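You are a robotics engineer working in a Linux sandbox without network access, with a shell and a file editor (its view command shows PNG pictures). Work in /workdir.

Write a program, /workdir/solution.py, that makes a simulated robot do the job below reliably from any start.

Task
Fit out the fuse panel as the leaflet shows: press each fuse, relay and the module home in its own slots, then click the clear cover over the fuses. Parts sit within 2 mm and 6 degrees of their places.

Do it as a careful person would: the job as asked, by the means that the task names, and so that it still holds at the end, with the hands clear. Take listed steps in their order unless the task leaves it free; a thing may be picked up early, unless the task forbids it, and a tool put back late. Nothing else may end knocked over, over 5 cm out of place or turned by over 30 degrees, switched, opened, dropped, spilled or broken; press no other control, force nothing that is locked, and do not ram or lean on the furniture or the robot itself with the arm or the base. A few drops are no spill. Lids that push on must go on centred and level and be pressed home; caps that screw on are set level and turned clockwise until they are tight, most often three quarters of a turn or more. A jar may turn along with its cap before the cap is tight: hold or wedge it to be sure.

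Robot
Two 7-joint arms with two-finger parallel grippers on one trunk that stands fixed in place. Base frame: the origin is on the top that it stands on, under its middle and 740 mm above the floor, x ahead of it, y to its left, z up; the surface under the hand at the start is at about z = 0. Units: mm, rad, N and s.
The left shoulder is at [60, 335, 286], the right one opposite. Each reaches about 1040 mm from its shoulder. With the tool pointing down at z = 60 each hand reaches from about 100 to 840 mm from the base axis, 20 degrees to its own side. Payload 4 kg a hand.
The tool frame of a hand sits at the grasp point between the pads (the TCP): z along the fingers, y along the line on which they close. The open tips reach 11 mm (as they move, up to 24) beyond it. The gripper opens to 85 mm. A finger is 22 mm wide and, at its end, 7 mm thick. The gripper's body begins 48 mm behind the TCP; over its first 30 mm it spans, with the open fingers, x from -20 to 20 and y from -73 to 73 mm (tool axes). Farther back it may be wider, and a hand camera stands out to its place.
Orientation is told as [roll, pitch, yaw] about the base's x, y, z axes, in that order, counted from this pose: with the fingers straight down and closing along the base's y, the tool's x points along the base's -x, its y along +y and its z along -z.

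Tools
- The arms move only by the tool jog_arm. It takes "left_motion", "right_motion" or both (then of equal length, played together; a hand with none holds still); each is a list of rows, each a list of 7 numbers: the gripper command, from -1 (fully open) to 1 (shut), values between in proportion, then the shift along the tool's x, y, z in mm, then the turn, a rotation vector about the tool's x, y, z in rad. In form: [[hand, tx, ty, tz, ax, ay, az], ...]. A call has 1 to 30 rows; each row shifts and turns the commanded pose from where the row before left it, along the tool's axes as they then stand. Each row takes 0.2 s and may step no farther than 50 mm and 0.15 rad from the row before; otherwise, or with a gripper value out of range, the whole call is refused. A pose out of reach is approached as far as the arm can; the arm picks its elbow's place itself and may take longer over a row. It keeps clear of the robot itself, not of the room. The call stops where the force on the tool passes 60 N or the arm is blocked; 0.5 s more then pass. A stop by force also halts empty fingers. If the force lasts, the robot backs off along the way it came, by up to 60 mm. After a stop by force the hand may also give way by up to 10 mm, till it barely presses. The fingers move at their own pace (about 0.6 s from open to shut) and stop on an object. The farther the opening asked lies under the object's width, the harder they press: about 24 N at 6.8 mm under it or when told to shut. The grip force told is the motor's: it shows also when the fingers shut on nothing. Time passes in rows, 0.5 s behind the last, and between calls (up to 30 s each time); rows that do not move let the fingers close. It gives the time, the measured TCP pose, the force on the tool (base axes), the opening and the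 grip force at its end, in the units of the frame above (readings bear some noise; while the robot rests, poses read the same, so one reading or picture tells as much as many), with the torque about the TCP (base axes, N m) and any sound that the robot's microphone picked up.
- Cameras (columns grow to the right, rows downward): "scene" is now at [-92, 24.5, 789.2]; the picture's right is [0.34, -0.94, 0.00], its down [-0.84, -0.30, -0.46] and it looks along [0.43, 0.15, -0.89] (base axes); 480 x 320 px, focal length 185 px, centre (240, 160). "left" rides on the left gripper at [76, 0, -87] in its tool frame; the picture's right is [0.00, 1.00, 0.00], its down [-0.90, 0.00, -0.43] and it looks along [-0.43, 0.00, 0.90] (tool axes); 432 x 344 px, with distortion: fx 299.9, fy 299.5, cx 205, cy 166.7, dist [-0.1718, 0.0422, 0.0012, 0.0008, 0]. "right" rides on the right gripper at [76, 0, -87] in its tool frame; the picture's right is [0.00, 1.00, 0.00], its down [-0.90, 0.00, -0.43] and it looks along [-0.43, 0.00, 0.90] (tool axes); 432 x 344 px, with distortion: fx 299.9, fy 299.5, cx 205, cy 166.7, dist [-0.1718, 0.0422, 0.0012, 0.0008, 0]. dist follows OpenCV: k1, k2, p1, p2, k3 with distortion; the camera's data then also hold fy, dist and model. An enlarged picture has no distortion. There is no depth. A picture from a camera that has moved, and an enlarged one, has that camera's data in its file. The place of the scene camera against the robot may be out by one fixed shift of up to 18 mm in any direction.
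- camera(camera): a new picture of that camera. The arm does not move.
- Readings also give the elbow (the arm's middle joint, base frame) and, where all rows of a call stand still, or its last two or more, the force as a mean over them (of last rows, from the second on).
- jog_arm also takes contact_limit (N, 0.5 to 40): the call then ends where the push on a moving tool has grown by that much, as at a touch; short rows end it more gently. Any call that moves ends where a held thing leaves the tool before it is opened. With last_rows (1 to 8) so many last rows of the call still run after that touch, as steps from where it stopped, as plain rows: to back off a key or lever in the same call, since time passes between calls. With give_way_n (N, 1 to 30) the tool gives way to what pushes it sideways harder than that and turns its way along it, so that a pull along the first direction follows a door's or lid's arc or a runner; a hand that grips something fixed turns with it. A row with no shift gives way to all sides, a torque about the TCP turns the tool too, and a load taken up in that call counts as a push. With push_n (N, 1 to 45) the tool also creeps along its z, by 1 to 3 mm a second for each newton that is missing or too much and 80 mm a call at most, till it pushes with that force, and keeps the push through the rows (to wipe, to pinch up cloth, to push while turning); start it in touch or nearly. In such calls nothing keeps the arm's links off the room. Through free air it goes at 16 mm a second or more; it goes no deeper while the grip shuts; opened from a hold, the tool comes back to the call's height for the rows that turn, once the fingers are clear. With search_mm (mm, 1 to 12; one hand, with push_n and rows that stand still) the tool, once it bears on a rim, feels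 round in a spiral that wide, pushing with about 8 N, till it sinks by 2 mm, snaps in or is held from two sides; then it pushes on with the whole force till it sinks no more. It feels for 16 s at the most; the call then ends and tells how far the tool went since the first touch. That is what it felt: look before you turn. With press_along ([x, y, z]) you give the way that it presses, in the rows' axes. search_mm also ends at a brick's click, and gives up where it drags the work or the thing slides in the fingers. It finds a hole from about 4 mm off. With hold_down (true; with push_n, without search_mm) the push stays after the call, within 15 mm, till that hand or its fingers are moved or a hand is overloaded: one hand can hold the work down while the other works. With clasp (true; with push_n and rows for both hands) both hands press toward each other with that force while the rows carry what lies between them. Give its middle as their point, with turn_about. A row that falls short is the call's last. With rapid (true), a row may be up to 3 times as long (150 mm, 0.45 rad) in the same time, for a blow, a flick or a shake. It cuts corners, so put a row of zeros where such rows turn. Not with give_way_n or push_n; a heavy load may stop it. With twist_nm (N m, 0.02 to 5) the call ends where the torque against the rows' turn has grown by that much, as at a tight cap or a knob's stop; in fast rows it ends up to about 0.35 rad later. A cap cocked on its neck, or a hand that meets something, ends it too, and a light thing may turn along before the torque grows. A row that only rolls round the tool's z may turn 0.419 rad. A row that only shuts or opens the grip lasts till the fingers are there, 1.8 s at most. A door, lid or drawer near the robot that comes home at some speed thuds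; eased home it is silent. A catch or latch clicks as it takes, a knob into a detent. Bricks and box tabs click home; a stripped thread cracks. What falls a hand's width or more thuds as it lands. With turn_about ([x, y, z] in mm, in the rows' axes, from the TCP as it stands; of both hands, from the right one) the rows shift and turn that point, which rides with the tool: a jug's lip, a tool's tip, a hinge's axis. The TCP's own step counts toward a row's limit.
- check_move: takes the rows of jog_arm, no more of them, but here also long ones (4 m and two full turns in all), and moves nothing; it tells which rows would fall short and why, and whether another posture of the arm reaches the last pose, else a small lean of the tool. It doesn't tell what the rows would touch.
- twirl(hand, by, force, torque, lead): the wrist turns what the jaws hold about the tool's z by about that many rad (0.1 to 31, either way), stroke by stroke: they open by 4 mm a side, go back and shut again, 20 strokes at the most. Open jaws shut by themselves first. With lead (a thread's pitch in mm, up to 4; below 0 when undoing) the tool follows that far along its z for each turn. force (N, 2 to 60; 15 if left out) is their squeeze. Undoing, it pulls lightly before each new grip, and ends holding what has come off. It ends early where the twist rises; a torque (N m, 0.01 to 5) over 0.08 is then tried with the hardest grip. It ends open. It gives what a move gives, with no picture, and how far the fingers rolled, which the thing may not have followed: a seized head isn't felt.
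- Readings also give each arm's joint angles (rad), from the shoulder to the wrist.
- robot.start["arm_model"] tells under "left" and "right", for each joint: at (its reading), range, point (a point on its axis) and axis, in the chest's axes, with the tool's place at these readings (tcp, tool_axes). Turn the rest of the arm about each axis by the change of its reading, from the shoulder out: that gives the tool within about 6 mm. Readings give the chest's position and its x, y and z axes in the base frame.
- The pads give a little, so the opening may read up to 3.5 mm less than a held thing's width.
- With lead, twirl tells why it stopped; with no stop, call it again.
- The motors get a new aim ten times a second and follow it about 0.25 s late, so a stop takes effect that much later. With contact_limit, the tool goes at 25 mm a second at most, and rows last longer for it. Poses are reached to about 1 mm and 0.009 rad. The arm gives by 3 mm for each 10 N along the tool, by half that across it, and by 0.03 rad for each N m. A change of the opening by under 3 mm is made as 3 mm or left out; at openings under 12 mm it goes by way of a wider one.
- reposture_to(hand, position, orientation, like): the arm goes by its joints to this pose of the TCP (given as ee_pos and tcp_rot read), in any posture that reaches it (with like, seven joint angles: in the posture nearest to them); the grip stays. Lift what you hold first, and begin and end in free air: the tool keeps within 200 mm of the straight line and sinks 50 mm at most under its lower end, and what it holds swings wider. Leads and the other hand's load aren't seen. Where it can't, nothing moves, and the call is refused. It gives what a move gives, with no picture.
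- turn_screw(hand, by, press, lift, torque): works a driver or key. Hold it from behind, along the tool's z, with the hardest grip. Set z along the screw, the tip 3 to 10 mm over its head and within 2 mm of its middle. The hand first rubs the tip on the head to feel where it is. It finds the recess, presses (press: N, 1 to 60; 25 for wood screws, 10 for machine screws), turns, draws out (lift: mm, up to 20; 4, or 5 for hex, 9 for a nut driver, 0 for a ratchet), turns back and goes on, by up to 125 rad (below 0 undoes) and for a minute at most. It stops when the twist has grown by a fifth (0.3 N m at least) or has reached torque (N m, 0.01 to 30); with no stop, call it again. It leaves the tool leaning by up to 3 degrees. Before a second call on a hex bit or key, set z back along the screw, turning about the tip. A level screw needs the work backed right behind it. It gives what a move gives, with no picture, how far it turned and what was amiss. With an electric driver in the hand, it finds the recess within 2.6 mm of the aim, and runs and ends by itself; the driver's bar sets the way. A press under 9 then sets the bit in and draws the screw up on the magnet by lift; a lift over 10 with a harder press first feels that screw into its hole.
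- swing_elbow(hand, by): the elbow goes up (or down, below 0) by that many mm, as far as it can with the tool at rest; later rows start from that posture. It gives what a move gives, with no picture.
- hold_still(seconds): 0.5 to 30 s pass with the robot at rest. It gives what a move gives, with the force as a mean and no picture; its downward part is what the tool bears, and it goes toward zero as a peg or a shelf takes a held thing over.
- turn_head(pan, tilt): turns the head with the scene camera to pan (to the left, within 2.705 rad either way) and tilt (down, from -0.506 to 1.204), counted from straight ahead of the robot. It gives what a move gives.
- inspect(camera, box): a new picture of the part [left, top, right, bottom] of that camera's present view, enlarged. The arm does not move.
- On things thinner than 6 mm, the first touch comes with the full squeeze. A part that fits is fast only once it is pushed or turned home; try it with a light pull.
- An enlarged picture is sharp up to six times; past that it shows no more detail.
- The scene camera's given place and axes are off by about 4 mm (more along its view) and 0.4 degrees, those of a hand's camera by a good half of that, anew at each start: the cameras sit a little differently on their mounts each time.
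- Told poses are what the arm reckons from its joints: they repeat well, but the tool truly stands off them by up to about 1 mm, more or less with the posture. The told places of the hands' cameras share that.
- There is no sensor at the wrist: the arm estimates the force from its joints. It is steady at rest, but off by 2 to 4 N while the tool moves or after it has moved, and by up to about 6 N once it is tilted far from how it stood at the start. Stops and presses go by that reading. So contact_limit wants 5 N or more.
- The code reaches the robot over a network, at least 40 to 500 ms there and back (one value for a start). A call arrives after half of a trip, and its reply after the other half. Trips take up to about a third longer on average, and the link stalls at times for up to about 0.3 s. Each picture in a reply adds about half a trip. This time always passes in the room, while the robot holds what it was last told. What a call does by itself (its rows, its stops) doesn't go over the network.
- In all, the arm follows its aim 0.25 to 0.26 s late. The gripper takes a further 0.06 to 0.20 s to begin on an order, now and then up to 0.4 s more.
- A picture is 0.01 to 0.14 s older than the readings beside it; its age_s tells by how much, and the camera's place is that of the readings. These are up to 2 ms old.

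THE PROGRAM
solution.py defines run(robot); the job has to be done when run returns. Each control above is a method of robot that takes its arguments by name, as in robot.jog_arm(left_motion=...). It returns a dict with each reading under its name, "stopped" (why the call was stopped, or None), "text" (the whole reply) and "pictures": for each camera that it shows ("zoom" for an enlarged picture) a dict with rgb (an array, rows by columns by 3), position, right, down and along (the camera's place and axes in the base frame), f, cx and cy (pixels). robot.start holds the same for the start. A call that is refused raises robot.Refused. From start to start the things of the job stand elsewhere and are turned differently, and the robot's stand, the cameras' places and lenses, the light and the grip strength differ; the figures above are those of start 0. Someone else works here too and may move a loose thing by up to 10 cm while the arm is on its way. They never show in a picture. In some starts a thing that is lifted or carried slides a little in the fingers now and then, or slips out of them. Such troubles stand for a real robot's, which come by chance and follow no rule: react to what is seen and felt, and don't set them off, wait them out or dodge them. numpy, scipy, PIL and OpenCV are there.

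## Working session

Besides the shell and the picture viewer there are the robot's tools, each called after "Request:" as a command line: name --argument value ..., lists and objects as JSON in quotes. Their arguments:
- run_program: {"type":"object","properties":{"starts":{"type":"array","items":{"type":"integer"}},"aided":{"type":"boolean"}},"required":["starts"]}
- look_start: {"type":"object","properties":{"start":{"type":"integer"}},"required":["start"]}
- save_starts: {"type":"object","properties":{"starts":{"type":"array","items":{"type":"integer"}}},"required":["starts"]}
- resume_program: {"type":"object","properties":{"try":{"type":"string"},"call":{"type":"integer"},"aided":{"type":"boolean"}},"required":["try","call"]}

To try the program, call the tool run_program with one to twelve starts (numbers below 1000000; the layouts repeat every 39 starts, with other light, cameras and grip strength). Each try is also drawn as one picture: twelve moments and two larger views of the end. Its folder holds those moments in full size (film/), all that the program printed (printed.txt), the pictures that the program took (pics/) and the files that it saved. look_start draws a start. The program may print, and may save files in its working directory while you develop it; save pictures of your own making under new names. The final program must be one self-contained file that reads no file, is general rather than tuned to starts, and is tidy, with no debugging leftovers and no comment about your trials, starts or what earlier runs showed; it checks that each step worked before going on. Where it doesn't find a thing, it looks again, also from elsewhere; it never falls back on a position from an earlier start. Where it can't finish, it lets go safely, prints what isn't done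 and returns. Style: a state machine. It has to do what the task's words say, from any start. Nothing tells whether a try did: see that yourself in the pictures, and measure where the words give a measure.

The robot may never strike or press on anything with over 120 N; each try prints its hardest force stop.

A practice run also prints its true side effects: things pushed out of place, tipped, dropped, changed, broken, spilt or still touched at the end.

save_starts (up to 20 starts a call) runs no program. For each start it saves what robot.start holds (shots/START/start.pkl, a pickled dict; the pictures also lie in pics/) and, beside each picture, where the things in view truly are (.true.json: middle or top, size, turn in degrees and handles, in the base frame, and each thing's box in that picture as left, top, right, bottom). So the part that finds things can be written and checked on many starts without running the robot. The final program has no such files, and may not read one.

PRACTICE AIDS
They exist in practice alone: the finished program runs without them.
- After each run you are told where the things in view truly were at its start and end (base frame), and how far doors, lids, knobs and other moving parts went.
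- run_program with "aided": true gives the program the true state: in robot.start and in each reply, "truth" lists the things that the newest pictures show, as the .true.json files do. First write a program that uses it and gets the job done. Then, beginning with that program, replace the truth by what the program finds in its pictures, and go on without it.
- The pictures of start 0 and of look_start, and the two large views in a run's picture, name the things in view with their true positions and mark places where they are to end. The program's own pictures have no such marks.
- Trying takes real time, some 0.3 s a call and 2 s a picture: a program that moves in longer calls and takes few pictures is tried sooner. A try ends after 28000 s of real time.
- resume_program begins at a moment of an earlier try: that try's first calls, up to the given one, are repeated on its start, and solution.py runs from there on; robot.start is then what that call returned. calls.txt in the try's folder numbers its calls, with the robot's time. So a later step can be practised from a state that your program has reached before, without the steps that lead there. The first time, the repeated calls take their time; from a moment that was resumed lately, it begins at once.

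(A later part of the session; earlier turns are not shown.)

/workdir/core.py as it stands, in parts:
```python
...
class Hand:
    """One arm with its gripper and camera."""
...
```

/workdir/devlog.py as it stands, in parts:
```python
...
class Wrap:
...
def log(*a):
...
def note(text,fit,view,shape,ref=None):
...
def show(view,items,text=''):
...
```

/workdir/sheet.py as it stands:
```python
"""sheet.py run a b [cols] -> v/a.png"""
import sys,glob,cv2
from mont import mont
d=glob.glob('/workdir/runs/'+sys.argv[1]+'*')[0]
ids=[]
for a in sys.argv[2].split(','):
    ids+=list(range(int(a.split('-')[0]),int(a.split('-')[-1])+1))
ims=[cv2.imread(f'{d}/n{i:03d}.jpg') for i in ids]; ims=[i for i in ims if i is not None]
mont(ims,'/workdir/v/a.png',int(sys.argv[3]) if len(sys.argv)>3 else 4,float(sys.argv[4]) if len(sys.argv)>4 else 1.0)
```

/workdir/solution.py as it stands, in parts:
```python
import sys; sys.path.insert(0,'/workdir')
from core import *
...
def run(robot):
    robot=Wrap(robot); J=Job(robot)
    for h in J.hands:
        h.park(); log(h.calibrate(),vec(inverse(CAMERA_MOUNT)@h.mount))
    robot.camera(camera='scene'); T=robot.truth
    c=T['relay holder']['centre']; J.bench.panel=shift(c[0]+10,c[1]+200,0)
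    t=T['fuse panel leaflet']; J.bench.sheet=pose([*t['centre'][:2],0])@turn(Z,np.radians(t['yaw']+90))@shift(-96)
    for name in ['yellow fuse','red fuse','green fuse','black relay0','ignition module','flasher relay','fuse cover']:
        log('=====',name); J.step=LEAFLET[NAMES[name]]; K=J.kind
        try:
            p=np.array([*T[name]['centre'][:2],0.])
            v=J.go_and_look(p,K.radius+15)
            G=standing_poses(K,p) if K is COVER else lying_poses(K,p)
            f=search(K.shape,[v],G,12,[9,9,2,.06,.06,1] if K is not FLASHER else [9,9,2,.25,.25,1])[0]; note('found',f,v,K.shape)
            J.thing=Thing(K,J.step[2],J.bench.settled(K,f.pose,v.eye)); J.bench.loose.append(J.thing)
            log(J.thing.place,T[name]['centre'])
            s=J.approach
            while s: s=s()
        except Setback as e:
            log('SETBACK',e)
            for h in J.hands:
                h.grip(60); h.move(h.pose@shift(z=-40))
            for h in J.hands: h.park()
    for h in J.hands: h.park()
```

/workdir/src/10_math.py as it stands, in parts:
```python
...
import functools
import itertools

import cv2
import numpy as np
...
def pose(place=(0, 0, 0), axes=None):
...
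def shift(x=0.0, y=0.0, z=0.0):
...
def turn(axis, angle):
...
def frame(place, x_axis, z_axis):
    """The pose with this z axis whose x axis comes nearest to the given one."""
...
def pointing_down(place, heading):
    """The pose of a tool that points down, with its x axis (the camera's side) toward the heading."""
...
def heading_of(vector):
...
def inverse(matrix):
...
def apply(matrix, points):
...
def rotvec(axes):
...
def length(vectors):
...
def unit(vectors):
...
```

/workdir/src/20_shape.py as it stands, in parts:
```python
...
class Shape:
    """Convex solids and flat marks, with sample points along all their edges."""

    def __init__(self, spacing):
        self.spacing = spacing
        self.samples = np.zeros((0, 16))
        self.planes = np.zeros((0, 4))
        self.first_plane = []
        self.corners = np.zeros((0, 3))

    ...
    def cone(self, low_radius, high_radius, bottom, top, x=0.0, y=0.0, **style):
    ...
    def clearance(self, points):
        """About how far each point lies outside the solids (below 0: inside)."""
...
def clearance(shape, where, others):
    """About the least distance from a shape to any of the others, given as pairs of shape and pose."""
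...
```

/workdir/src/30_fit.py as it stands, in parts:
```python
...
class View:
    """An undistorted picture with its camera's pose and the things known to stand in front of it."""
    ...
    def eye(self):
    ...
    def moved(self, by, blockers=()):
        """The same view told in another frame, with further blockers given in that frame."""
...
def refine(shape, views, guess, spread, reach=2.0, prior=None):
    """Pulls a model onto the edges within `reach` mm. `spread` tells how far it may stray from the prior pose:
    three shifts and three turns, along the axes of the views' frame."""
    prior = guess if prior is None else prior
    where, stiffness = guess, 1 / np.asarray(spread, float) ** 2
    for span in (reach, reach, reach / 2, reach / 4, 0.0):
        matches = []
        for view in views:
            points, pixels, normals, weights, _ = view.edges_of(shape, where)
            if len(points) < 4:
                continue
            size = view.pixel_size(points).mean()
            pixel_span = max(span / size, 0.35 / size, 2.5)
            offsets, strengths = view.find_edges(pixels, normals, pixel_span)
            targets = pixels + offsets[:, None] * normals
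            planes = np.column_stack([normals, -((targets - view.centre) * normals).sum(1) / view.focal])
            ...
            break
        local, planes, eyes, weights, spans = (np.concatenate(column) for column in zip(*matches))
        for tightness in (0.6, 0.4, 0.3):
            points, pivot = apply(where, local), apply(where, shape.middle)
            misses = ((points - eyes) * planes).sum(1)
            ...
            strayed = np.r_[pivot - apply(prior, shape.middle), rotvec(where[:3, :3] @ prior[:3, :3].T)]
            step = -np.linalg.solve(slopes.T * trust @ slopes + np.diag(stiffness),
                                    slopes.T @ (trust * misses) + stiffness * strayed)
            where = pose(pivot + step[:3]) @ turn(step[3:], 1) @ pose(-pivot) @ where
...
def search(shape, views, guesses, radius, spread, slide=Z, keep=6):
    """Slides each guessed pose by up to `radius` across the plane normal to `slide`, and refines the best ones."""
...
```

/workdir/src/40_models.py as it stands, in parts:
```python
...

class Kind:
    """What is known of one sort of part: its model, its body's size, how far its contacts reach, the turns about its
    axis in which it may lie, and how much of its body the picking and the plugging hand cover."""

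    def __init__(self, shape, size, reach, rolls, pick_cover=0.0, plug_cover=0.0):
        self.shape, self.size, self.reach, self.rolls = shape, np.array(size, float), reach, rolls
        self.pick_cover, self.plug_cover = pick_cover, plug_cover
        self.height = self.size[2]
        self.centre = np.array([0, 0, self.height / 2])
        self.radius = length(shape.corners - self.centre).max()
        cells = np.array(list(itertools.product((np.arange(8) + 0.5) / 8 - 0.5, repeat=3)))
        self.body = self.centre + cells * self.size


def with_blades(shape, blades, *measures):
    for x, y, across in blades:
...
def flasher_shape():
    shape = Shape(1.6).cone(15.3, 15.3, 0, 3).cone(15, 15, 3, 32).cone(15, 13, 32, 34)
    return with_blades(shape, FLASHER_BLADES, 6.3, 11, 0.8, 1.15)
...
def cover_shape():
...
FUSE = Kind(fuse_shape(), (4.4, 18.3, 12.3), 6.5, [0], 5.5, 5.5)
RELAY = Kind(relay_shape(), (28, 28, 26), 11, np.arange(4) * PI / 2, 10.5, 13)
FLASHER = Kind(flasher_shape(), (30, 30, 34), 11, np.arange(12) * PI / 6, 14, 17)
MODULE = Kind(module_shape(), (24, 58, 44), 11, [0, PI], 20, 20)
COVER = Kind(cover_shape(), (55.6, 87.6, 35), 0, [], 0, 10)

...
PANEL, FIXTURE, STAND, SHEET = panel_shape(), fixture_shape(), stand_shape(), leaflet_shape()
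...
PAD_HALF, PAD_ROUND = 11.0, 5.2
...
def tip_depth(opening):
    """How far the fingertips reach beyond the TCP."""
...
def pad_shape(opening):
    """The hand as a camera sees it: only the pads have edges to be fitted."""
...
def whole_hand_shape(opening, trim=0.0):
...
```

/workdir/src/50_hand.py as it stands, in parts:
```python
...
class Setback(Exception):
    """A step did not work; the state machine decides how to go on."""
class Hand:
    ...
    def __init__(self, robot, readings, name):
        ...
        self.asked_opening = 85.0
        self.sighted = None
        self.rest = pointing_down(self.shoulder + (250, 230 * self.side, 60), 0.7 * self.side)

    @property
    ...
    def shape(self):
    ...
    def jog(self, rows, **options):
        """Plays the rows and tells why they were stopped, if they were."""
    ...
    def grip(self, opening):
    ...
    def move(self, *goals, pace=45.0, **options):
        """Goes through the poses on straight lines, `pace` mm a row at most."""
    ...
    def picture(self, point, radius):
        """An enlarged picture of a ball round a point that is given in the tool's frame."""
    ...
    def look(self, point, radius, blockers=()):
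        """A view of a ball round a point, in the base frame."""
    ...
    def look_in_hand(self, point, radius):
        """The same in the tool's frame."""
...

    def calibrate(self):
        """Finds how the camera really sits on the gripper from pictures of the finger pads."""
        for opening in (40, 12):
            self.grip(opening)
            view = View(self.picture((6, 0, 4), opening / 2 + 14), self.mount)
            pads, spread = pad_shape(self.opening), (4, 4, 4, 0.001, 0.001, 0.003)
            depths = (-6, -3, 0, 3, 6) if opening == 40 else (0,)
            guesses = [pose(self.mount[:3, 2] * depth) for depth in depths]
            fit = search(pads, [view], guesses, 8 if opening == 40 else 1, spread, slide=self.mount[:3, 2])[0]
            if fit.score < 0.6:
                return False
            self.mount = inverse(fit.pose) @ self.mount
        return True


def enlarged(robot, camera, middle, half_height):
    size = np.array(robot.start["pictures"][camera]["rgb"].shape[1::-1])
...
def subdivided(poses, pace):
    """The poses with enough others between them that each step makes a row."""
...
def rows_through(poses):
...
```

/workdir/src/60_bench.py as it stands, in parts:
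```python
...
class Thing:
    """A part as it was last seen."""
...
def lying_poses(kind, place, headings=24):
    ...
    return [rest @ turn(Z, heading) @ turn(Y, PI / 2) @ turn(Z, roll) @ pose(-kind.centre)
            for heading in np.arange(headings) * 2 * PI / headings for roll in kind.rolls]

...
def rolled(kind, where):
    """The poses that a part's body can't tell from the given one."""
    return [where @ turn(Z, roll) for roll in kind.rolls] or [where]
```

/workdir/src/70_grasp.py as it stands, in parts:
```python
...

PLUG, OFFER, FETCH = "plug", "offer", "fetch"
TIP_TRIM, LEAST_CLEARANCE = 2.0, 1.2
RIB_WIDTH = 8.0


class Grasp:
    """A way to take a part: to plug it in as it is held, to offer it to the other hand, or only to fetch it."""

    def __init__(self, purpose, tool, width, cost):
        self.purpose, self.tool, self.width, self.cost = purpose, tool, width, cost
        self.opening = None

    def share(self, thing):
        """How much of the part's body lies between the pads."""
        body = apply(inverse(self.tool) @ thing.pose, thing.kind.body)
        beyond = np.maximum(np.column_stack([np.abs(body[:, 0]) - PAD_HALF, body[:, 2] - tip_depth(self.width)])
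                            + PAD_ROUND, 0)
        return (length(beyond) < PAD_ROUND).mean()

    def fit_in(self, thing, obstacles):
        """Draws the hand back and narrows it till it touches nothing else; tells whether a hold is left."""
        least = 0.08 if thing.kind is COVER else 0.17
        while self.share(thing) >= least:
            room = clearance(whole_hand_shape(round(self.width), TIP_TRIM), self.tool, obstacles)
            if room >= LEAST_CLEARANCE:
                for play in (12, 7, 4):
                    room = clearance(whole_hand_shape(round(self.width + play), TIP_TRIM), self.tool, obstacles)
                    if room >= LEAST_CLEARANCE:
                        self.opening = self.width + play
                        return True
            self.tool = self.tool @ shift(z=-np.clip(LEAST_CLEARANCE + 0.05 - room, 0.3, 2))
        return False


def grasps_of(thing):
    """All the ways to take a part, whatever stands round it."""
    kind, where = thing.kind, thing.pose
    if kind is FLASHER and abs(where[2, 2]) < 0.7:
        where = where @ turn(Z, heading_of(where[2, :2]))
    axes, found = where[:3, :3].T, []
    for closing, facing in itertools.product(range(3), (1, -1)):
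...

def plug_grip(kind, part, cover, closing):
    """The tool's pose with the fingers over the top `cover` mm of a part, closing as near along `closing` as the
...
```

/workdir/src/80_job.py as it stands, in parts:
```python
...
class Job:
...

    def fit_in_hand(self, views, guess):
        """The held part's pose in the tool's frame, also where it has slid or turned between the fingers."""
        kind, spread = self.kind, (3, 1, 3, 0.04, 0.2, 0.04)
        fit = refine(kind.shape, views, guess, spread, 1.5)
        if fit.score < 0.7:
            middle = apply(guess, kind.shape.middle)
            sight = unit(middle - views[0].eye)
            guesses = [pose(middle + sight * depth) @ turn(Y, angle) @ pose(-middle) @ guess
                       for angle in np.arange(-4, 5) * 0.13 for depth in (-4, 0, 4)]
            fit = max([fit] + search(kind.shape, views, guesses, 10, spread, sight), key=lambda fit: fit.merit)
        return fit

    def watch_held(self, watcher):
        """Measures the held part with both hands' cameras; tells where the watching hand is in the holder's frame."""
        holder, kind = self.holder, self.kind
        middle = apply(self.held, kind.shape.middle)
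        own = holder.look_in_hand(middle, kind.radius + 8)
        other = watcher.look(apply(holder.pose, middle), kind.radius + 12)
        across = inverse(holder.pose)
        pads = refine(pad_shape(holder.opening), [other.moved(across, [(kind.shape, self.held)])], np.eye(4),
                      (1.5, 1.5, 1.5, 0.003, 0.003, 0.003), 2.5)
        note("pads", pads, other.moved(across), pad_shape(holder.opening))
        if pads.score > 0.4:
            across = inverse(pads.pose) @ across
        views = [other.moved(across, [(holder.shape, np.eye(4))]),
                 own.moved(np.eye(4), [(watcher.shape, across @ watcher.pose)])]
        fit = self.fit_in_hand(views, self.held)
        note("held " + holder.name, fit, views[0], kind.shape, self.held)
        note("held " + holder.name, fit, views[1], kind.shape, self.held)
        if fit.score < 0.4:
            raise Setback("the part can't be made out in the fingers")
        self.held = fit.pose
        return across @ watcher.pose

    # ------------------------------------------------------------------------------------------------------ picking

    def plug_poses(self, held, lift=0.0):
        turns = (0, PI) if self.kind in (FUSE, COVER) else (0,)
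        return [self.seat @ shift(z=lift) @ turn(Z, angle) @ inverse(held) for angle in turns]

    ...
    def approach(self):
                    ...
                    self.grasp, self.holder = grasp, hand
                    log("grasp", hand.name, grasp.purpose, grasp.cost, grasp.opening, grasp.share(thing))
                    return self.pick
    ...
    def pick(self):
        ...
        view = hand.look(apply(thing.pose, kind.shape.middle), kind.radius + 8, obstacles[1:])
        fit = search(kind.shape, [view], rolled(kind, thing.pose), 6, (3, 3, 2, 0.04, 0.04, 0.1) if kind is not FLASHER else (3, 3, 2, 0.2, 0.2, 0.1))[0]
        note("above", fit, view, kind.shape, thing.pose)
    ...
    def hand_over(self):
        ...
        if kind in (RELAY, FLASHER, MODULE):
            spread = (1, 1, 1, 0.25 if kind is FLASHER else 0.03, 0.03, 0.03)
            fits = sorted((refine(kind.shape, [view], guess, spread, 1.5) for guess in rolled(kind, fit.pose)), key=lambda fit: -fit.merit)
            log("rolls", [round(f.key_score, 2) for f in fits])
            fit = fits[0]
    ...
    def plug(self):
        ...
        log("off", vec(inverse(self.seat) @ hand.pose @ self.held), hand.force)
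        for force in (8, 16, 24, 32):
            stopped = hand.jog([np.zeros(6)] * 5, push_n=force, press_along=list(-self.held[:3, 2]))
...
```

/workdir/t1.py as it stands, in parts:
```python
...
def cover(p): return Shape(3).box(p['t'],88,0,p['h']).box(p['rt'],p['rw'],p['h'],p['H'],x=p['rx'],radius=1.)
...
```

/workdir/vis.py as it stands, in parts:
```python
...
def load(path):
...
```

```bash
cd /workdir && python - <<'E'
import re
def sub(path,*pairs):
    s=open(path).read()
    for a,b in zip(pairs[::2],pairs[1::2]):
        assert s.count(a)==1,(path,a,s.count(a))
        s=s.replace(a,b)
    open(path,'w').write(s)
open('ed.py','w').write('''def sub(path,*pairs):
    path='/workdir/'+path
    s=open(path).read()
    for a,b in zip(pairs[::2],pairs[1::2]):
        assert s.count(a)==1,(path,a,s.count(a))
        s=s.replace(a,b)
    open(path,'w').write(s)
def between(path,a,b,new):
    """replaces from the start of a up to the start of b (None: end)"""
    path='/workdir/'+path
    s=open(path).read(); assert s.count(a)==1,(a,s.count(a)); i=s.index(a); j=len(s) if b is None else s.index(b,i+1)
    open(path,'w').write(s[:i]+new+s[j:])
''')
from ed import *
sub('src/20_shape.py','''    def __init__(self, spacing):
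        self.spacing = spacing
''','''    def __init__(self, spacing, rolling=0.0):
        self.spacing, self.rolling = spacing, rolling
''','''    """Convex solids and flat marks, with sample points along all their edges."""''','''    """Convex solids and flat marks, with sample points along all their edges. `rolling` tells how freely a round
    thing may be turned about its z axis."""''')
sub('src/30_fit.py','''    prior = guess if prior is None else prior
    where, stiffness = guess, 1 / np.asarray(spread, float) ** 2
''','''    prior = guess if prior is None else prior
    leeway = np.diag(np.asarray(spread, float) ** 2)
    leeway[3:, 3:] += shape.rolling ** 2 * np.outer(guess[:3, 2], guess[:3, 2])
    where, stiffness = guess, np.linalg.inv(leeway)
''','''slopes + np.diag(stiffness),''','''slopes + stiffness,''','''+ stiffness * strayed)''','''+ stiffness @ strayed)''')
sub('src/40_models.py','shape = Shape(1.6).cone(15.3','shape = Shape(1.6, rolling=0.2).cone(15.3')
between('src/40_models.py','class Kind:','def with_blades','''class Kind:
    """What is known of one sort of part: its model, its body's size, how far its contacts reach, the turns about its
    axis in which it may lie, and how much of its body the picking and the plugging hand cover."""

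    def __init__(self, shape, size, reach, rolls, pick_cover, plug_cover):
        self.shape, self.size, self.reach, self.rolls = shape, np.array(size, float), reach, rolls
        self.pick_cover, self.plug_cover = pick_cover, plug_cover
        self.height = self.size[2]
        self.centre = np.array([0, 0, self.height / 2])
        self.radius = length(shape.corners - self.centre).max()


''')
sub('src/40_models.py','COVER = Kind(cover_shape(), (55.6, 87.6, 35), 0, [], 0, 10)','COVER = Kind(cover_shape(), (55.6, 87.6, 35), 0, [0], 0, 10)\nRIB_SIZE = np.array([8.0, 48.0, 12.0])')
between('src/50_hand.py','    def calibrate(self):','def enlarged','''    def calibrate(self):
        """Finds how the camera really sits on the gripper from pictures of the finger pads."""
        count = 0
        for opening in (60, 45, 85):
            self.grip(opening)
            view = View(self.picture((6, 0, 4), opening / 2 + 10), self.mount)
            guesses = [pose(self.mount[:3, 2] * depth) for depth in (-6, -3, 0, 3, 6)]
            fit = search(pad_shape(self.opening), [view], guesses, 2 if count else 8,
                         (4, 4, 4, 0.001, 0.001, 0.003), slide=self.mount[:3, 2])[0]
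            if fit.score > 0.55:
                count += 1
                self.mount = turn(rotvec(fit.pose), -1 / count) @ pose(-fit.pose[:3, 3] / count) @ self.mount
        return count > 1


''')
sub('src/50_hand.py','''            self.sighted = None
            if reply["stopped"]:''','''            self.sighted = None
            self.heard += re.findall(r"snap|pop|click|thud", "".join(re.findall(r"heard:.*", reply["text"])))
            if reply["stopped"]:''','''        self.sighted = None
        self.rest''','''        self.sighted = None
        self.heard = []
        self.rest''')
sub('src/10_math.py','import itertools\n','import itertools\nimport re\n')
sub('src/60_bench.py','for roll in kind.rolls] or [where]','for roll in kind.rolls]')
between('src/70_grasp.py','PLUG, OFFER, FETCH','def plug_grip','''PLUG, OFFER, FETCH = "plug", "offer", "fetch"
TIP_TRIM, LEAST_CLEARANCE = 2.0, 1.2
CELLS = np.array(list(itertools.product((np.arange(10) + 0.5) / 10 - 0.5, repeat=3)))


class Grasp:
    """A way to take a part: to plug it in as it is held, to offer it to the other hand, or only to fetch it."""

    def __init__(self, purpose, tool, width, handle, cost):
        self.purpose, self.tool, self.width, self.handle, self.cost = purpose, tool, width, handle, cost
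        self.opening = None

    @property
    def share(self):
        """How much of the piece that is gripped lies between the pads."""
        inside = apply(inverse(self.tool), self.handle)
        beyond = np.column_stack([np.abs(inside[:, 0]) - PAD_HALF, inside[:, 2] - tip_depth(self.width)])
        return (length(np.maximum(beyond + PAD_ROUND, 0)) < PAD_ROUND).mean()

    def fit_in(self, thing, obstacles):
        """Draws the hand back and narrows it till it touches nothing else; tells whether a hold is left."""
        while self.share >= 0.17:
            room = clearance(whole_hand_shape(round(self.width), TIP_TRIM), self.tool, obstacles)
            for play in (12, 7, 4.5) if room >= LEAST_CLEARANCE else ():
                room = clearance(whole_hand_shape(round(self.width + play), TIP_TRIM), self.tool,
                                 obstacles + [(thing.kind.shape, thing.pose)])
                if room >= LEAST_CLEARANCE:
                    self.opening = self.width + play
                    return True
            self.tool = self.tool @ shift(z=-np.clip(LEAST_CLEARANCE + 0.05 - room, 0.3, 2))
        return False


def grasps_of(thing):
    """All the ways to take a part, whatever stands round it, the best first."""
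    kind, where = thing.kind, thing.pose
    upright = where[2, 2] > 0.8
    if kind is FLASHER and abs(where[2, 2]) < 0.7:
        where = where @ turn(Z, heading_of(where[2, :2]))
    size = RIB_SIZE if kind is COVER and upright else kind.size
    centre = Z * (kind.height - size[2] / 2)
    axes, handle, found = where[:3, :3].T, apply(where, centre + CELLS * size), []
    for closing, facing in itertools.product(range(3), (1, -1)):
        down = max({0, 1, 2} - {closing}, key=lambda index: abs(axes[index, 2]))
        side = 3 - closing - down
        contacts = kind.reach * (closing == 2)
        width = size[closing] + contacts
        if abs(axes[closing, 2]) > 0.5 or width > 70:
            continue
        square = frame(apply(where, centre - Z * contacts / 2), facing * axes[side],
                       -np.sign(axes[down, 2]) * axes[down])
        depth = min(size[down] / 2 + 1.5, 9)
        ways = [(FETCH, along * size[side], depth, pitch, 5 + 2 * abs(along) + 0.2 * contacts + width / 50)
                for along in ((0, 0.5, -0.5, 0.9, -0.9) if kind is FUSE else (0, 0.3, -0.3))
                for pitch in (0, 0.3, -0.3, 0.6, -0.6)]
        any_side = kind in (RELAY, FLASHER)
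        if upright and (closing == 0 or any_side):
            ways.append((PLUG, 0, kind.plug_cover - size[2] / 2, 0, 0))
        if side == 2 and facing == -1 and kind is not COVER and (closing == 1 or any_side):
            along = kind.height / 2 - kind.pick_cover + PAD_HALF
            ways += [(OFFER, along, depth, pitch, 1) for pitch in (0, 0.2, -0.2)]
        for purpose, along, depth, pitch, cost in ways:
            tool = square @ turn(Y, pitch) @ shift(along, 0, depth + abs(pitch) * 4 - tip_depth(width))
            if tool[2, 2] < -0.7:
                found.append(Grasp(purpose, tool, width, handle, cost + 3 * abs(pitch)))
    return sorted(found, key=lambda grasp: grasp.cost)


def pinched(kind, held):
    """The nearest pose in which a part sits square and centred between the pads."""
    across = held[1, :3]
    square = np.where(np.abs(across) == np.abs(across).max(), across, 0)
    if kind is FLASHER and not square[2]:
        square = across * (1, 1, 0)
    middle = apply(held, kind.shape.middle)
    return pose(middle * (1, 0, 1)) @ turn(np.cross(held[:3, :3] @ unit(square), Y), 1) @ pose(-middle) @ held


''')
between('src/80_job.py','    def fit_in_hand','    # ------------------------------------------------------------------------------------------------------ picking','''    def fit_in_hand(self, views, guess):
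        """The held part's pose in the tool's frame, also where it has slid or turned between the fingers."""
        kind, spread = self.kind, (3, 0.1, 3, 0.003, 0.2, 0.003)
        guess = pinched(kind, guess)
        fit = refine(kind.shape, views, guess, spread, 1.5)
        if fit.score < 0.7:
            middle = apply(guess, kind.shape.middle)
            sight = unit(middle - views[0].eye)
            guesses = [pinched(kind, pose(middle + sight * depth) @ turn(Y, angle) @ pose(-middle) @ guess)
                       for angle in np.arange(-4, 5) * 0.13 for depth in (-4, 0, 4)]
            fits = search(kind.shape, views, guesses, 10, (3, 0.5, 3, 0.003, 0.2, 0.003), sight, keep=4)
            fit = max(fit, refine(kind.shape, views, pinched(kind, fits[0].pose), spread, 1.0),
                      key=lambda fit: fit.merit)
        return fit

    def watch_held(self, watcher):
        """Measures the held part with both hands' cameras; tells where the watching hand is in the holder's frame."""
        holder, kind = self.holder, self.kind
        middle = apply(self.held, kind.shape.middle)
        own = holder.look_in_hand(middle, kind.radius + 8)
        other = watcher.look(apply(holder.pose, middle), kind.radius + 12)
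        watcher_pose = inverse(other.camera) @ watcher.pose
        expected = inverse(other.camera) @ holder.pose
        other = other.moved(inverse(other.camera))
        pads = refine(pad_shape(holder.opening), [other.moved(np.eye(4), [(kind.shape, expected @ self.held)])],
                      expected, (1.5, 1.5, 0.02, 0.001, 0.001, 0.002), 2.5)
        note("pads", pads, other, pad_shape(holder.opening), expected)
        across = inverse(pads.pose if pads.score > 0.4 else expected)
        views = [other.moved(across, [(holder.shape, np.eye(4))]),
                 own.moved(np.eye(4), [(watcher.shape, across @ watcher_pose)])]
        fit = self.fit_in_hand(views, self.held)
        note("held " + holder.name, fit, views[0], kind.shape, self.held)
        show(views[1], [(kind.shape, fit.pose)])
        if fit.score < 0.4:
            raise Setback("the part can't be made out in the fingers")
        self.held = fit.pose
        return across @ watcher_pose

''')
sub('src/80_job.py','grasp.share(thing))','grasp.share)',' (3, 3, 2, 0.04, 0.04, 0.1) if kind is not FLASHER else (3, 3, 2, 0.2, 0.2, 0.1))',' (3, 3, 2, 0.04, 0.04, 0.1))','''            spread = (1, 1, 1, 0.25 if kind is FLASHER else 0.03, 0.03, 0.03)''','''            spread = (1, 0.1, 1, 0.003, 0.03, 0.003)''','[round(f.key_score, 2) for f in fits]','np.array([f.key_score for f in fits])')
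between('src/80_job.py','''        for force in (8, 16, 24, 32):''',None,'''        def tell(tag):
            view = hand.look_in_hand(apply(self.held, kind.shape.middle), kind.radius + 6)
            show(view, [(kind.shape, self.held)], tag)
            log(tag, vec(inverse(self.seat) @ hand.pose @ self.held), hand.force)
        hand.heard = []
        along = list(-self.held[:3, 2])
        if MODE[0] == 2:
            base = self.plug_poses(self.held)[way]
            inward = unit((hand.shoulder - base[:3, 3]) * (1, 1, 0))
            last = hand.pose
            for z, c in ((4.5, 0.1), (2.5, 0.3), (0.5, 0.6), (-1.5, 0.9), (-4, 1.2)):
                goal = pose(inward * c + Z * z) @ base
                hand.jog(rows_through(subdivided([last, goal], 3))); last = goal
                tell(f"pos {z}")
                if "snap" in hand.heard: break
        else:
            for force in (6, 10, 14, 18, 22):
                extra = dict(give_way_n=1.5) if MODE[0] == 1 else {}
                hand.jog([np.zeros(6)] * 6, push_n=force, press_along=along, **extra)
                tell(f"push {force}")
                if "snap" in hand.heard: break
        hand.jog([np.zeros(6)] * 4, push_n=1.5, press_along=along)
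        log("relaxed", hand.force)
        hand.grip(hand.opening + 6)
        hand.move(shift(z=kind.plug_cover + 10) @ hand.pose, pace=10)
        return self.press

    def press(self):
        hand, kind = self.holder, self.kind
        for turn_ in range(2):
            view = hand.look(apply(self.seat, kind.centre), kind.radius + 8, [(PANEL, self.bench.panel)] + [(thing.kind.shape, thing.pose) for thing in self.bench.fitted])
            fit = search(kind.shape, [view], [self.seat @ shift(z=z) for z in (0, 2, 4, 7)], 1, (0.1, 0.1, 3, 0.02, 0.02, 0.02))[0]
            note("seated", fit, view, kind.shape, self.seat)
            if turn_:
                break
            top = pointing_down(apply(self.seat, Z * (kind.height + tip_depth(0))), heading_of(hand.pose[:3, 0]))
            hand.move(shift(z=kind.reach + 5) @ top)
            hand.grip(0)
            for force in (10, 20, 35):
                stopped = hand.jog([np.zeros(6)] * 6, push_n=force)
                log("press", force, stopped, vec(inverse(top) @ hand.pose), hand.force)
            hand.move(shift(z=25) @ top)
            hand.grip(50)
        self.bench.fitted.append(Thing(kind, self.step[2], self.seat))
        return None


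MODE = [0]
''')
sub('solution.py',"for name in ['yellow fuse','red fuse','green fuse','black relay0','ignition module','flasher relay','fuse cover']:","for i,name in enumerate(['red fuse','orange fuse','green fuse','yellow fuse']):\n        MODE[0]=(i+int(os.getcwd().split('start')[-1])//39)%3\n        if name not in T: T[name]={'centre':{'green fuse':[323,419,2],'orange fuse':[389,449,2]}[name]}",'import sys;','import sys,os;',"log('=====',name)","log('=====',name,MODE)","[9,9,2,.06,.06,1] if K is not FLASHER else [9,9,2,.25,.25,1]","[9,9,2,.06,.06,1]")
E
./build.sh; python -c "import core"
```

```text
(no output)
```

Request:
run_program --starts '[39,78]' --aided true

```text
start 39: the program ran to its end; ended at 336 s after 209 calls; force stops 0; side effects: none; picture: runs/014_start39/film.png
truly, at the start (base frame, mm): red fuse middle [446.0, 232.0, 2.0], turned -110.0 degrees; orange fuse middle [389.0, 449.0, 2.0], turned 73.0 degrees; yellow fuse middle [423.0, 109.0, 2.0], turned 114.0 degrees; black relay middle [415.0, 49.0, 14.0], turned -55.0 degrees; blue relay middle [318.0, -171.0, 14.0], turned -49.0 degrees; black relay middle [177.0, 62.0, 14.0], turned -139.0 degrees; flasher relay middle [450.0, 175.0, 15.0], turned -73.0 degrees; ignition module middle [449.0, -54.0, 12.0], turned -87.0 degrees; fuse cover middle [375.0, 315.0, 18.0], turned -84.0 degrees; ignition holder middle [377.0, -52.0, 7.0], turned -90.0 degrees; relay holder middle [264.0, -62.0, 7.0], turned -90.0 degrees; fuse panel leaflet middle [599.0, 131.0, 133.0], turned -88.0 degrees; fuse holder middle [268.0, 333.0, 7.0], turned -90.0 degrees; red banded input gear middle [312.0, -252.0, 10.0], turned -90.0 degrees; input shaft middle [442.0, -325.0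, 59.0], turned -90.0 degrees; yellow banded input gear middle [357.0, -317.0, 10.0], turned -90.0 degrees
truly, at the end (base frame, mm): red fuse middle [384.0, 27.0, 2.0], turned 75.0 degrees; orange fuse middle [320.0, 192.0, 24.0], turned 85.0 degrees; green fuse middle [260.0, 156.0, 32.0], turned 90.0 degrees; yellow fuse middle [234.0, 211.0, 32.0], turned 90.0 degrees; black relay middle [415.0, 49.0, 14.0], turned 86.0 degrees; blue relay middle [318.0, -171.0, 14.0], turned -49.0 degrees; black relay middle [177.0, 62.0, 14.0], turned -139.0 degrees; flasher relay middle [450.0, 175.0, 15.0], turned -73.0 degrees; ignition module middle [449.0, -54.0, 12.0], turned -87.0 degrees; fuse cover middle [375.0, 315.0, 18.0], turned -84.0 degrees; output shaft middle [442.0, -379.0, 59.0], turned -90.0 degrees; blue banded output gear middle [267.0, -707.0, 10.0], turned -90.0 degrees; large knurled nut middle [432.0, -467.0, 8.0], turned 180.0 degrees; white banded output gear middle [372.0, -717.0, 10.0], turned -90.0 degrees; ball bearing middle [347.0, -397.0, 5.0], turned -90.0 degrees; ball bearing middle [272.0, -397.0, 5.0], turned -90.0 degrees

start 78: the program ran to its end; ended at 271 s after 164 calls; force stops 0; side effects: none; picture: runs/014_start78/film.png
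truly, at the start (base frame, mm): red fuse middle [446.0, 232.0, 2.0], turned -110.0 degrees; orange fuse middle [389.0, 449.0, 2.0], turned 73.0 degrees; green fuse middle [323.0, 419.0, 2.0], turned -74.0 degrees; yellow fuse middle [423.0, 109.0, 2.0], turned 114.0 degrees; black relay middle [415.0, 49.0, 14.0], turned -55.0 degrees; blue relay middle [318.0, -171.0, 14.0], turned -49.0 degrees; black relay middle [177.0, 62.0, 14.0], turned -139.0 degrees; flasher relay middle [450.0, 175.0, 15.0], turned -73.0 degrees; ignition module middle [449.0, -54.0, 12.0], turned -87.0 degrees; fuse cover middle [375.0, 315.0, 18.0], turned -84.0 degrees; ignition holder middle [377.0, -52.0, 7.0], turned -90.0 degrees; relay holder middle [264.0, -62.0, 7.0], turned -90.0 degrees; fuse panel leaflet middle [599.0, 131.0, 133.0], turned -88.0 degrees; red banded input gear middle [312.0, -252.0, 10.0], turned -90.0 degrees; input shaft middle [442.0, -325.0, 59.0], turned -90.0 degrees; fuse holder middle [268.0, 333.0, 7.0], turned -90.0 degrees
truly, at the end (base frame, mm): red fuse middle [276.0, 201.0, 28.0], turned 89.0 degrees; orange fuse middle [269.0, 184.0, 31.0], turned 89.0 degrees; green fuse middle [250.0, 273.0, 2.0], turned 111.0 degrees; yellow fuse middle [407.0, -40.0, 10.0], turned 96.0 degrees; black relay middle [415.0, 49.0, 14.0], turned -55.0 degrees; blue relay middle [318.0, -171.0, 14.0], turned -49.0 degrees; black relay middle [177.0, 62.0, 14.0], turned -139.0 degrees; flasher relay middle [450.0, 175.0, 15.0], turned -73.0 degrees; ignition module middle [449.0, -54.0, 12.0], turned -87.0 degrees; fuse cover middle [375.0, 315.0, 18.0], turned -84.0 degrees; output shaft middle [442.0, -379.0, 59.0], turned -90.0 degrees; blue banded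 output gear middle [267.0, -707.0, 10.0], turned -90.0 degrees; large knurled nut middle [432.0, -467.0, 8.0], turned 180.0 degrees; white banded output gear middle [372.0, -717.0, 10.0], turned -90.0 degrees; ball bearing middle [347.0, -397.0, 5.0], turned -90.0 degrees; ball bearing middle [272.0, -397.0, 5.0], turned -90.0 degrees
```

```bash
cd /workdir && for s in 39 78; do grep -v "panel #\|found\|above\|grasp\|width\|^\[[0-9]*\] \[" runs/014_start$s/log.txt | sed -E 's/ +/ /g' | cut -c1-130; done
```

```text
[7] True [-1.14 -2.2 -0.22 0. 0.03 0.17]
[15] True [-0.48 -2.15 -4.97 0. -0.02 0.04]
[16] ===== red fuse [1]
[30] in hand #2 s=0.79 k=0.80 [-1. 0.18 -0.81 -0.05 -2.14 -0.19]
[34] pads #3 s=0.54 k=0.00 [-0.13 -0.38 -0.22 0.03 -0.01 0. ]
[34] held left #4 s=0.79 k=0.77 [ 0.77 -0.02 0.39 0.06 0.69 -0.01]
[36] taken 4.0 None 0.0 [-1.6 -1.5 1.8] [1. 0.9 0.3]
[36] SETBACK the other hand did not shut on the part
[37] > heard: thud | stopped in row 1 (right hand): the held thing left the tool; the commanded pose is now the measured one
[42] ===== orange fuse [2]
[56] in hand #8 s=0.87 k=0.84 [-1.02 0.04 -1.13 0. 0.22 0.1 ]
[60] pads #9 s=0.46 k=0.00 [ 0.25 0.53 -0.23 -0.05 0.02 -0.02]
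[60] held left #10 s=0.87 k=0.81 [ 0.84 -0.09 0.65 0.11 -1.16 -0.05]
[62] taken 5.2 None 5.2 [-2.2 -2.6 1.6] [0.7 0.3 2. ]
[66] pads #12 s=0.89 k=0.00 [ 0.63 -0.58 -1.25 -0. 0. 0. ]
[66] held right #13 s=0.84 k=0.85 [ 0.01 -0.84 -1.33 0.18 0.02 -0.01]
[74] before #17 s=0.75 k=0.65 [ 0.12 0.48 0.63 0.14 -1.02 0.07]
[74] off [-0.79 0.31 9.96 0.26 0.04 -0.18] [-0.5 1.4 0.3]
[76] pos 4.5 [0.14 1.1 5.44 0.35 0.05 0.3 ] [-0.8 0.8 3.5]
[78] pos 2.5 [0.12 1.17 5.13 0.43 0.05 0.31] [-1.1 0.9 5.1]
[80] pos 0.5 [0.09 1.27 4.83 0.43 0.06 0.3 ] [-1.5 -0.1 8.3]
[82] pos -1.5 [ 0.92 1.17 4.82 0.28 -0.05 0.3 ] [-1.1 0.3 11.3]
[84] pos -4 [ 1.43 1.11 4.5 0.3 -0.12 0.26] [-0.6 -0.8 14.3]
[85] relaxed [0.7 3.2 2.7]
[88] seated #23 s=0.25 k=0.21 [-0.77 0.86 6.87 -0.08 -0.38 -0.02]
[91] press 10 None [ 0.22 -0.22 10.59 0.17 -0.4 -0.01] [0.2 0.6 0.1]
[92] press 20 None [ 0.42 -0.22 12.79 0.11 -0.23 -0.13] [-2.6 -7.3 20.3]
[93] press 35 None [ 0.42 -0.22 12.79 0.17 -0.23 -0.13] [ -4.7 -12.5 34.5]
[96] seated #24 s=0.25 k=0.39 [ 0.74 1.35 6.36 0.49 -0.06 -0.05]
[96] ===== green fuse [0]
[111] in hand #27 s=0.87 k=0.83 [-1.09 0.19 -1.39 -0.33 0.06 0.02]
[115] pads #28 s=0.47 k=0.00 [ 0.25 0.52 0.04 -0.04 0.02 -0.02]
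[115] held left #29 s=0.84 k=0.82 [ 0.6 -0.04 0.46 0.04 -0.36 -0.03]
[117] taken 5.5 None 5.5 [-1.4 -0.6 1.8] [1.4 2.3 1. ]
[121] pads #31 s=0.88 k=0.00 [ 0.02 -0.64 -1.36 -0. 0.01 -0. ]
[121] held right #32 s=0.84 k=0.86 [ 0.09 -0.98 -0.94 0.49 -0. -0.05]
[129] before #36 s=0.74 k=0.64 [ 0.08 0.37 0.47 -0.45 -0.27 0.02]
[129] off [-0.24 0.35 9.25 0.06 0.25 0.03] [-0.5 0.6 0.1]
[131] push 6 [-0.3 0.75 5.25 0.21 0.29 0.05] [-1.4 1. 5.1]
[133] push 10 [0.07 0.78 4.84 0.22 0.3 0.04] [-1.7 -0.9 11.5]
[135] push 14 [ 0.59 0.95 4.58 0.11 0.24 -0.03] [-1.3 -2.9 13.7]
[137] push 18 [ 1.34 1.14 3.63 0.3 0.23 -0.01] [-1.3 -2.9 17.1]
[138] > heard: snap
[139] push 22 [ 0.17 1.23 -3.85 0.21 0.34 0.06] [-2. -2.9 17.2]
[140] relaxed [0.1 3.6 0.3]
[143] seated #42 s=0.86 k=0.00 [-0.06 0.64 -0.18 3.76 0.13 0.14]
[146] press 10 None [ 0.34 0.74 0.87 0.11 0.06 -0.05] [-2.2 -2. 10.5]
[147] press 20 None [ 0.34 1.14 0.97 0.11 0.29 -0.05] [-3.3 -3.1 19.1]
[148] press 35 None [ 0.44 1.24 1.27 0.11 0.29 -0.05] [-5.8 -8.5 35.5]
[151] seated #43 s=0.85 k=0.00 [-0.06 0.63 -0.38 3.62 0.8 0.02]
[151] ===== yellow fuse [1]
[168] in hand #46 s=0.87 k=0.84 [-1.21 0.41 -1.13 -0.37 0.35 0.17]
[172] pads #47 s=0.53 k=0.00 [-0.2 -0.42 0.04 0.01 -0. -0. ]
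[172] held left #48 s=0.85 k=0.83 [ 0.74 -0.06 0.59 0.06 -0.97 -0.02]
[174] taken 5.5 None 5.2 [-0.8 -2.3 2.1] [1.5 0.1 1.6]
[178] pads #50 s=0.85 k=0.00 [ 0.22 -0.6 -1.3 -0. 0. 0. ]
[178] held right #51 s=0.82 k=0.82 [ 0.1 -0.48 -1.45 0.48 -0.02 -0.04]
[186] before #55 s=0.80 k=0.70 [ 0.16 0.55 0.78 -0.45 -0.89 0.26]
[186] off [-0.24 0.07 9.6 -0.1 0.01 -0.1 ] [1.1 1.1 0.6]
[188] push 6 [-0.26 0.99 5.28 0.06 0.06 -0.11] [1. 1.3 5.3]
[190] push 10 [ 0.17 1.11 4.6 -0.17 -0.04 -0.17] [ 1.5 -0.4 9.9]
[192] push 14 [ 0.72 1.07 4.26 -0. -0.04 -0.14] [ 1.3 -0.6 14.1]
[194] push 18 [ 0.45 0.53 1.89 -0.02 -0.11 -0.14] [ 1.4 -0.5 14.7]
[195] > heard: snap
[196] push 22 [ 0.13 0.82 -3.97 0.17 -0.11 -0.15] [-0.1 -2.2 21.4]
[197] relaxed [2.8 5.6 0.4]
[200] seated #61 s=0.92 k=0.00 [-0.06 1.43 1.18 1.67 -0.19 -0.09]
[203] press 10 None [ 0.14 0.46 0.87 -0.17 -0.11 -0. ] [-1.2 -1.4 10.5]
[204] press 20 None [ 0.34 0.86 1.17 -0.29 -0.11 -0. ] [-1.9 -4.7 20.6]
[205] press 35 None [ 0.65 1.56 1.57 -0.17 -0.11 -0. ] [-4. -9.9 34.6]
[208] seated #62 s=0.89 k=0.00 [ 0.31 1.43 0.29 1.28 -0.08 0.04]
[7] True [-0.47 -0.38 -0.91 -0. -0.05 -0.03]
[14] True [-0.86 3.11 -3.97 0. -0.02 0.1 ]
[15] ===== red fuse [2]
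[29] in hand #2 s=0.82 k=0.81 [ 0.38 -0.51 -1.17 -0.11 -2. 0.2 ]
[33] pads #3 s=0.58 k=0.00 [ 0.16 0.5 0.34 -0.02 0.01 -0.04]
[33] held left #4 s=0.76 k=0.80 [ 1.07 0.01 0.5 -0.01 0.19 -0.03]
[35] taken 4.6 None 5.2 [ 0.1 -0.5 -0.1] [-1.9 0.4 0.4]
[39] pads #6 s=0.66 k=0.00 [ 0.89 -0.32 -1.51 0. -0.01 0. ]
[39] held right #7 s=0.80 k=0.87 [-0.14 -1.89 -0.53 -0.03 0. 0.07]
[47] before #11 s=0.74 k=0.52 [-0.03 0.66 0.63 -0.55 0.28 0.02]
[47] off [-0.23 0.5 8.92 -0.07 0.38 -0.26] [-0.5 -0.8 2.1]
[49] pos 4.5 [-0.01 0.41 6.36 0.27 -0.02 0.24] [-0.7 0.5 3.8]
[51] pos 2.5 [ 0.01 0.72 5.89 0.32 -0.04 0.22] [-0.3 -0.6 8.3]
[53] pos 0.5 [ 0.01 0.79 5.61 0.31 -0.04 0.22] [-0.3 -1.4 10. ]
[55] pos -1.5 [-0.04 0.74 5.04 0.29 -0.03 0.21] [-1. -2.5 13.2]
[57] pos -4 [ 0.16 0.64 5.09 0.47 -0.12 0.21] [-0.9 -1.7 16.5]
[58] relaxed [-1. 0.8 2.6]
[61] seated #17 s=0.25 k=0.26 [ 1.2 0. 6.66 0.01 -1.28 -1.19]
[64] press 10 None [ 0.12 0.01 10.38 -0.29 -0.4 0.01] [-0.1 1.2 0.1]
[65] press 20 None [ 0.42 0.41 12.08 -0.17 -0.17 0.01] [-2.1 -7.4 19.9]
[66] press 35 None [ 0.42 0.41 12.08 -0.17 -0.17 0.01] [ -4.2 -13.4 34.9]
[69] seated #18 s=0.26 k=0.27 [-1.17 -0.02 7.15 -0.59 1.53 -0.03]
[69] ===== orange fuse [0]
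[84] in hand #21 s=0.85 k=0.80 [-1.32 -0.37 -1.78 -0.2 0.44 -0.2 ]
[88] pads #22 s=0.58 k=0.00 [ 0.28 0.56 0.58 -0.03 0.01 -0.02]
[88] held left #23 s=0.83 k=0.81 [ 1.16 -0.05 0.89 0.03 -1.11 -0.06]
[90] taken 5.2 None 5.2 [ 0.6 -3.3 0.9] [-2.1 2.2 0. ]
[94] pads #25 s=0.87 k=0.00 [ 1.1 -0.67 -1.45 -0. -0. 0. ]
[94] held right #26 s=0.78 k=0.80 [-0.04 -2.09 -1.4 -0.14 0.02 -0.01]
[102] before #30 s=0.74 k=0.46 [ 0.07 0.55 0.6 0.55 -0.16 -0.02]
[102] off [-0.15 0.06 9.03 -0.13 -0.07 -0.39] [0.4 0. 0.6]
[104] push 6 [ 0.16 1.26 5.94 0.02 -0.03 -0.32] [-0.8 -0.7 5.9]
[106] push 10 [-0.11 1.45 5.04 0.02 0.01 -0.31] [-1.6 -1.9 9.5]
[108] push 14 [-0.06 1.4 5.05 0.08 0.08 -0.24] [-2. -3.1 12.8]
[110] push 18 [ 0.63 1.14 5.08 0.06 0.03 -0.25] [-2.2 -4.8 17.9]
[112] push 22 [ 1.46 1.13 4.65 0.01 -0.03 -0.31] [-1. -7.5 22.1]
[113] relaxed [2.5 0.7 2.8]
[116] seated #36 s=0.30 k=0.43 [ 1.1 -0.87 7.64 -0. 0.75 -0.14]
[119] press 10 None [ 0.51 -0.91 7.2 -0.4 0.29 0.06] [ 0. -1.2 6.6]
[120] press 20 None [ 0.81 -0.41 7.5 -0.4 0.4 0.06] [-2.2 -5.4 19.9]
[121] press 35 None [ 0.91 -0.42 7.6 -0.4 0.4 0.06] [ -4. -10.8 34.3]
[124] seated #37 s=0.32 k=0.17 [-1.05 -0.87 6.89 -0.01 -0.44 0.44]
[124] ===== green fuse [1]
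[138] > heard: thud | stopped in row 9 (left hand): the held thing left the tool; the commanded pose is now the measured one
[138] SETBACK the left hand did not get where it was sent (stopped in row 9 (left hand): the held thing left the tool; the command
[144] ===== yellow fuse [2]
[158] > heard: thud | stopped in row 4 (left hand): the held thing left the tool; the commanded pose is now the measured one
[158] SETBACK the left hand did not get where it was sent (stopped in row 4 (left hand): the held thing left the tool; the command
```

```bash
cd /workdir && python sheet.py 014_start39 13-14,17,18,20,22,23,32,36,37,40,41 4 1.0
```

```text
(no output)
```

View /workdir/v/a.png

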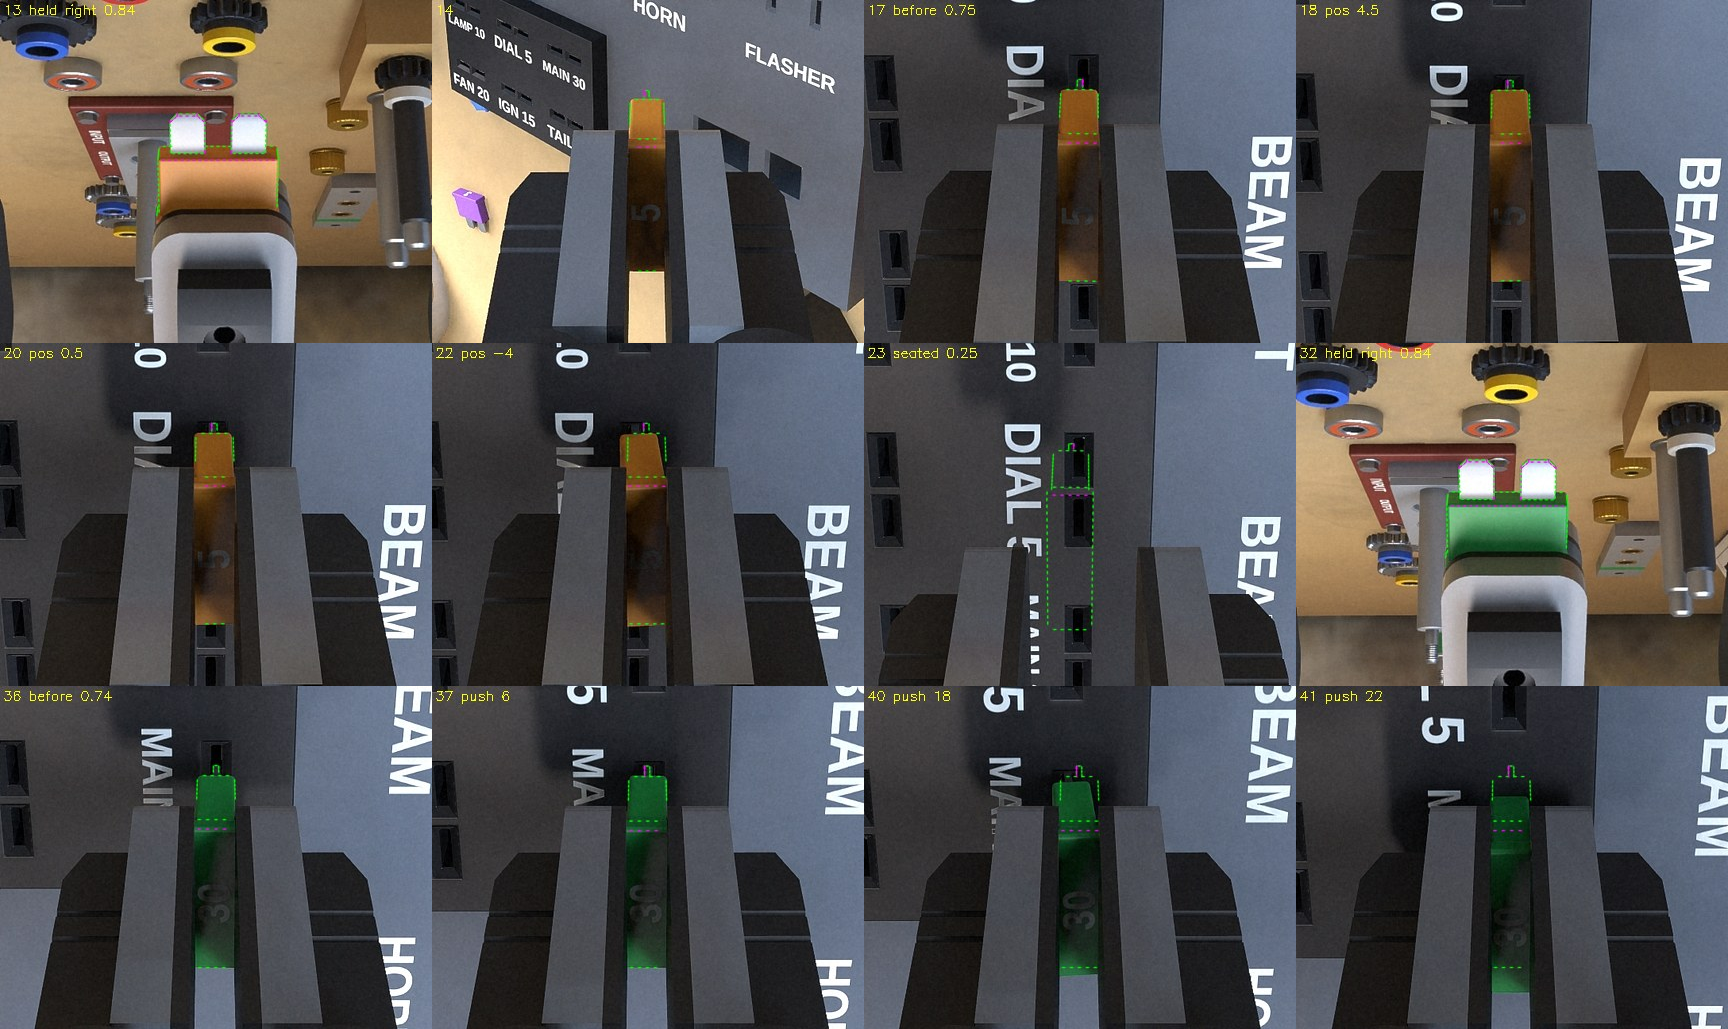

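```bash
cd /workdir && cp solution.py dev_skill.py && cat > solution.py <<'E'
import sys,os; sys.path.insert(0,'/workdir')
from core import *
from devlog import *
import pickle
def run(robot):
    st=dict(robot.start); st['pictures']=pickle.load(open('/workdir/shots/0/start.pkl','rb'))['pictures']
    robot=Wrap(robot); robot.start=st
    B=Hand(robot,dict(st),'right'); B.asked_opening=0
    B.picture((0,0,28),18); T0=B.pose; O=np.array([-.24,.35,9.25])
    log('ff',B.readings['right_finger_force'],B.opening)
    for dx,dy in [(0,-2),(0,-1.4),(0,-.8),(0,-.2),(0,.4),(0,1),(-.7,-.5),(.7,-.5)]:
        S=pose(np.array([dx,dy,8.5])-O)@T0
        B.move(shift(z=5)@S); B.picture((0,0,28),18); B.move(S); B.picture((0,0,28),18); a=B.pose[:3,3]-T0[:3,3]+O
        out=[]
        for n in (3,7):
            B.jog([np.zeros(6)]*6,push_n=n); p=B.picture((0,0,28),12); out+=[B.pose[:3,3]-T0[:3,3]+O,B.force]
        show(View(p,np.eye(4)),[],str((dx,dy)))
        log(dx,dy,a,*out)
        B.move(shift(z=8)@B.pose)
    for w in(0.5,2,0):
        B.grip(w); B.jog([np.zeros(6)]*3); log(w,B.readings['right_finger_force'],B.opening)
E
```

```text
(no output)
```

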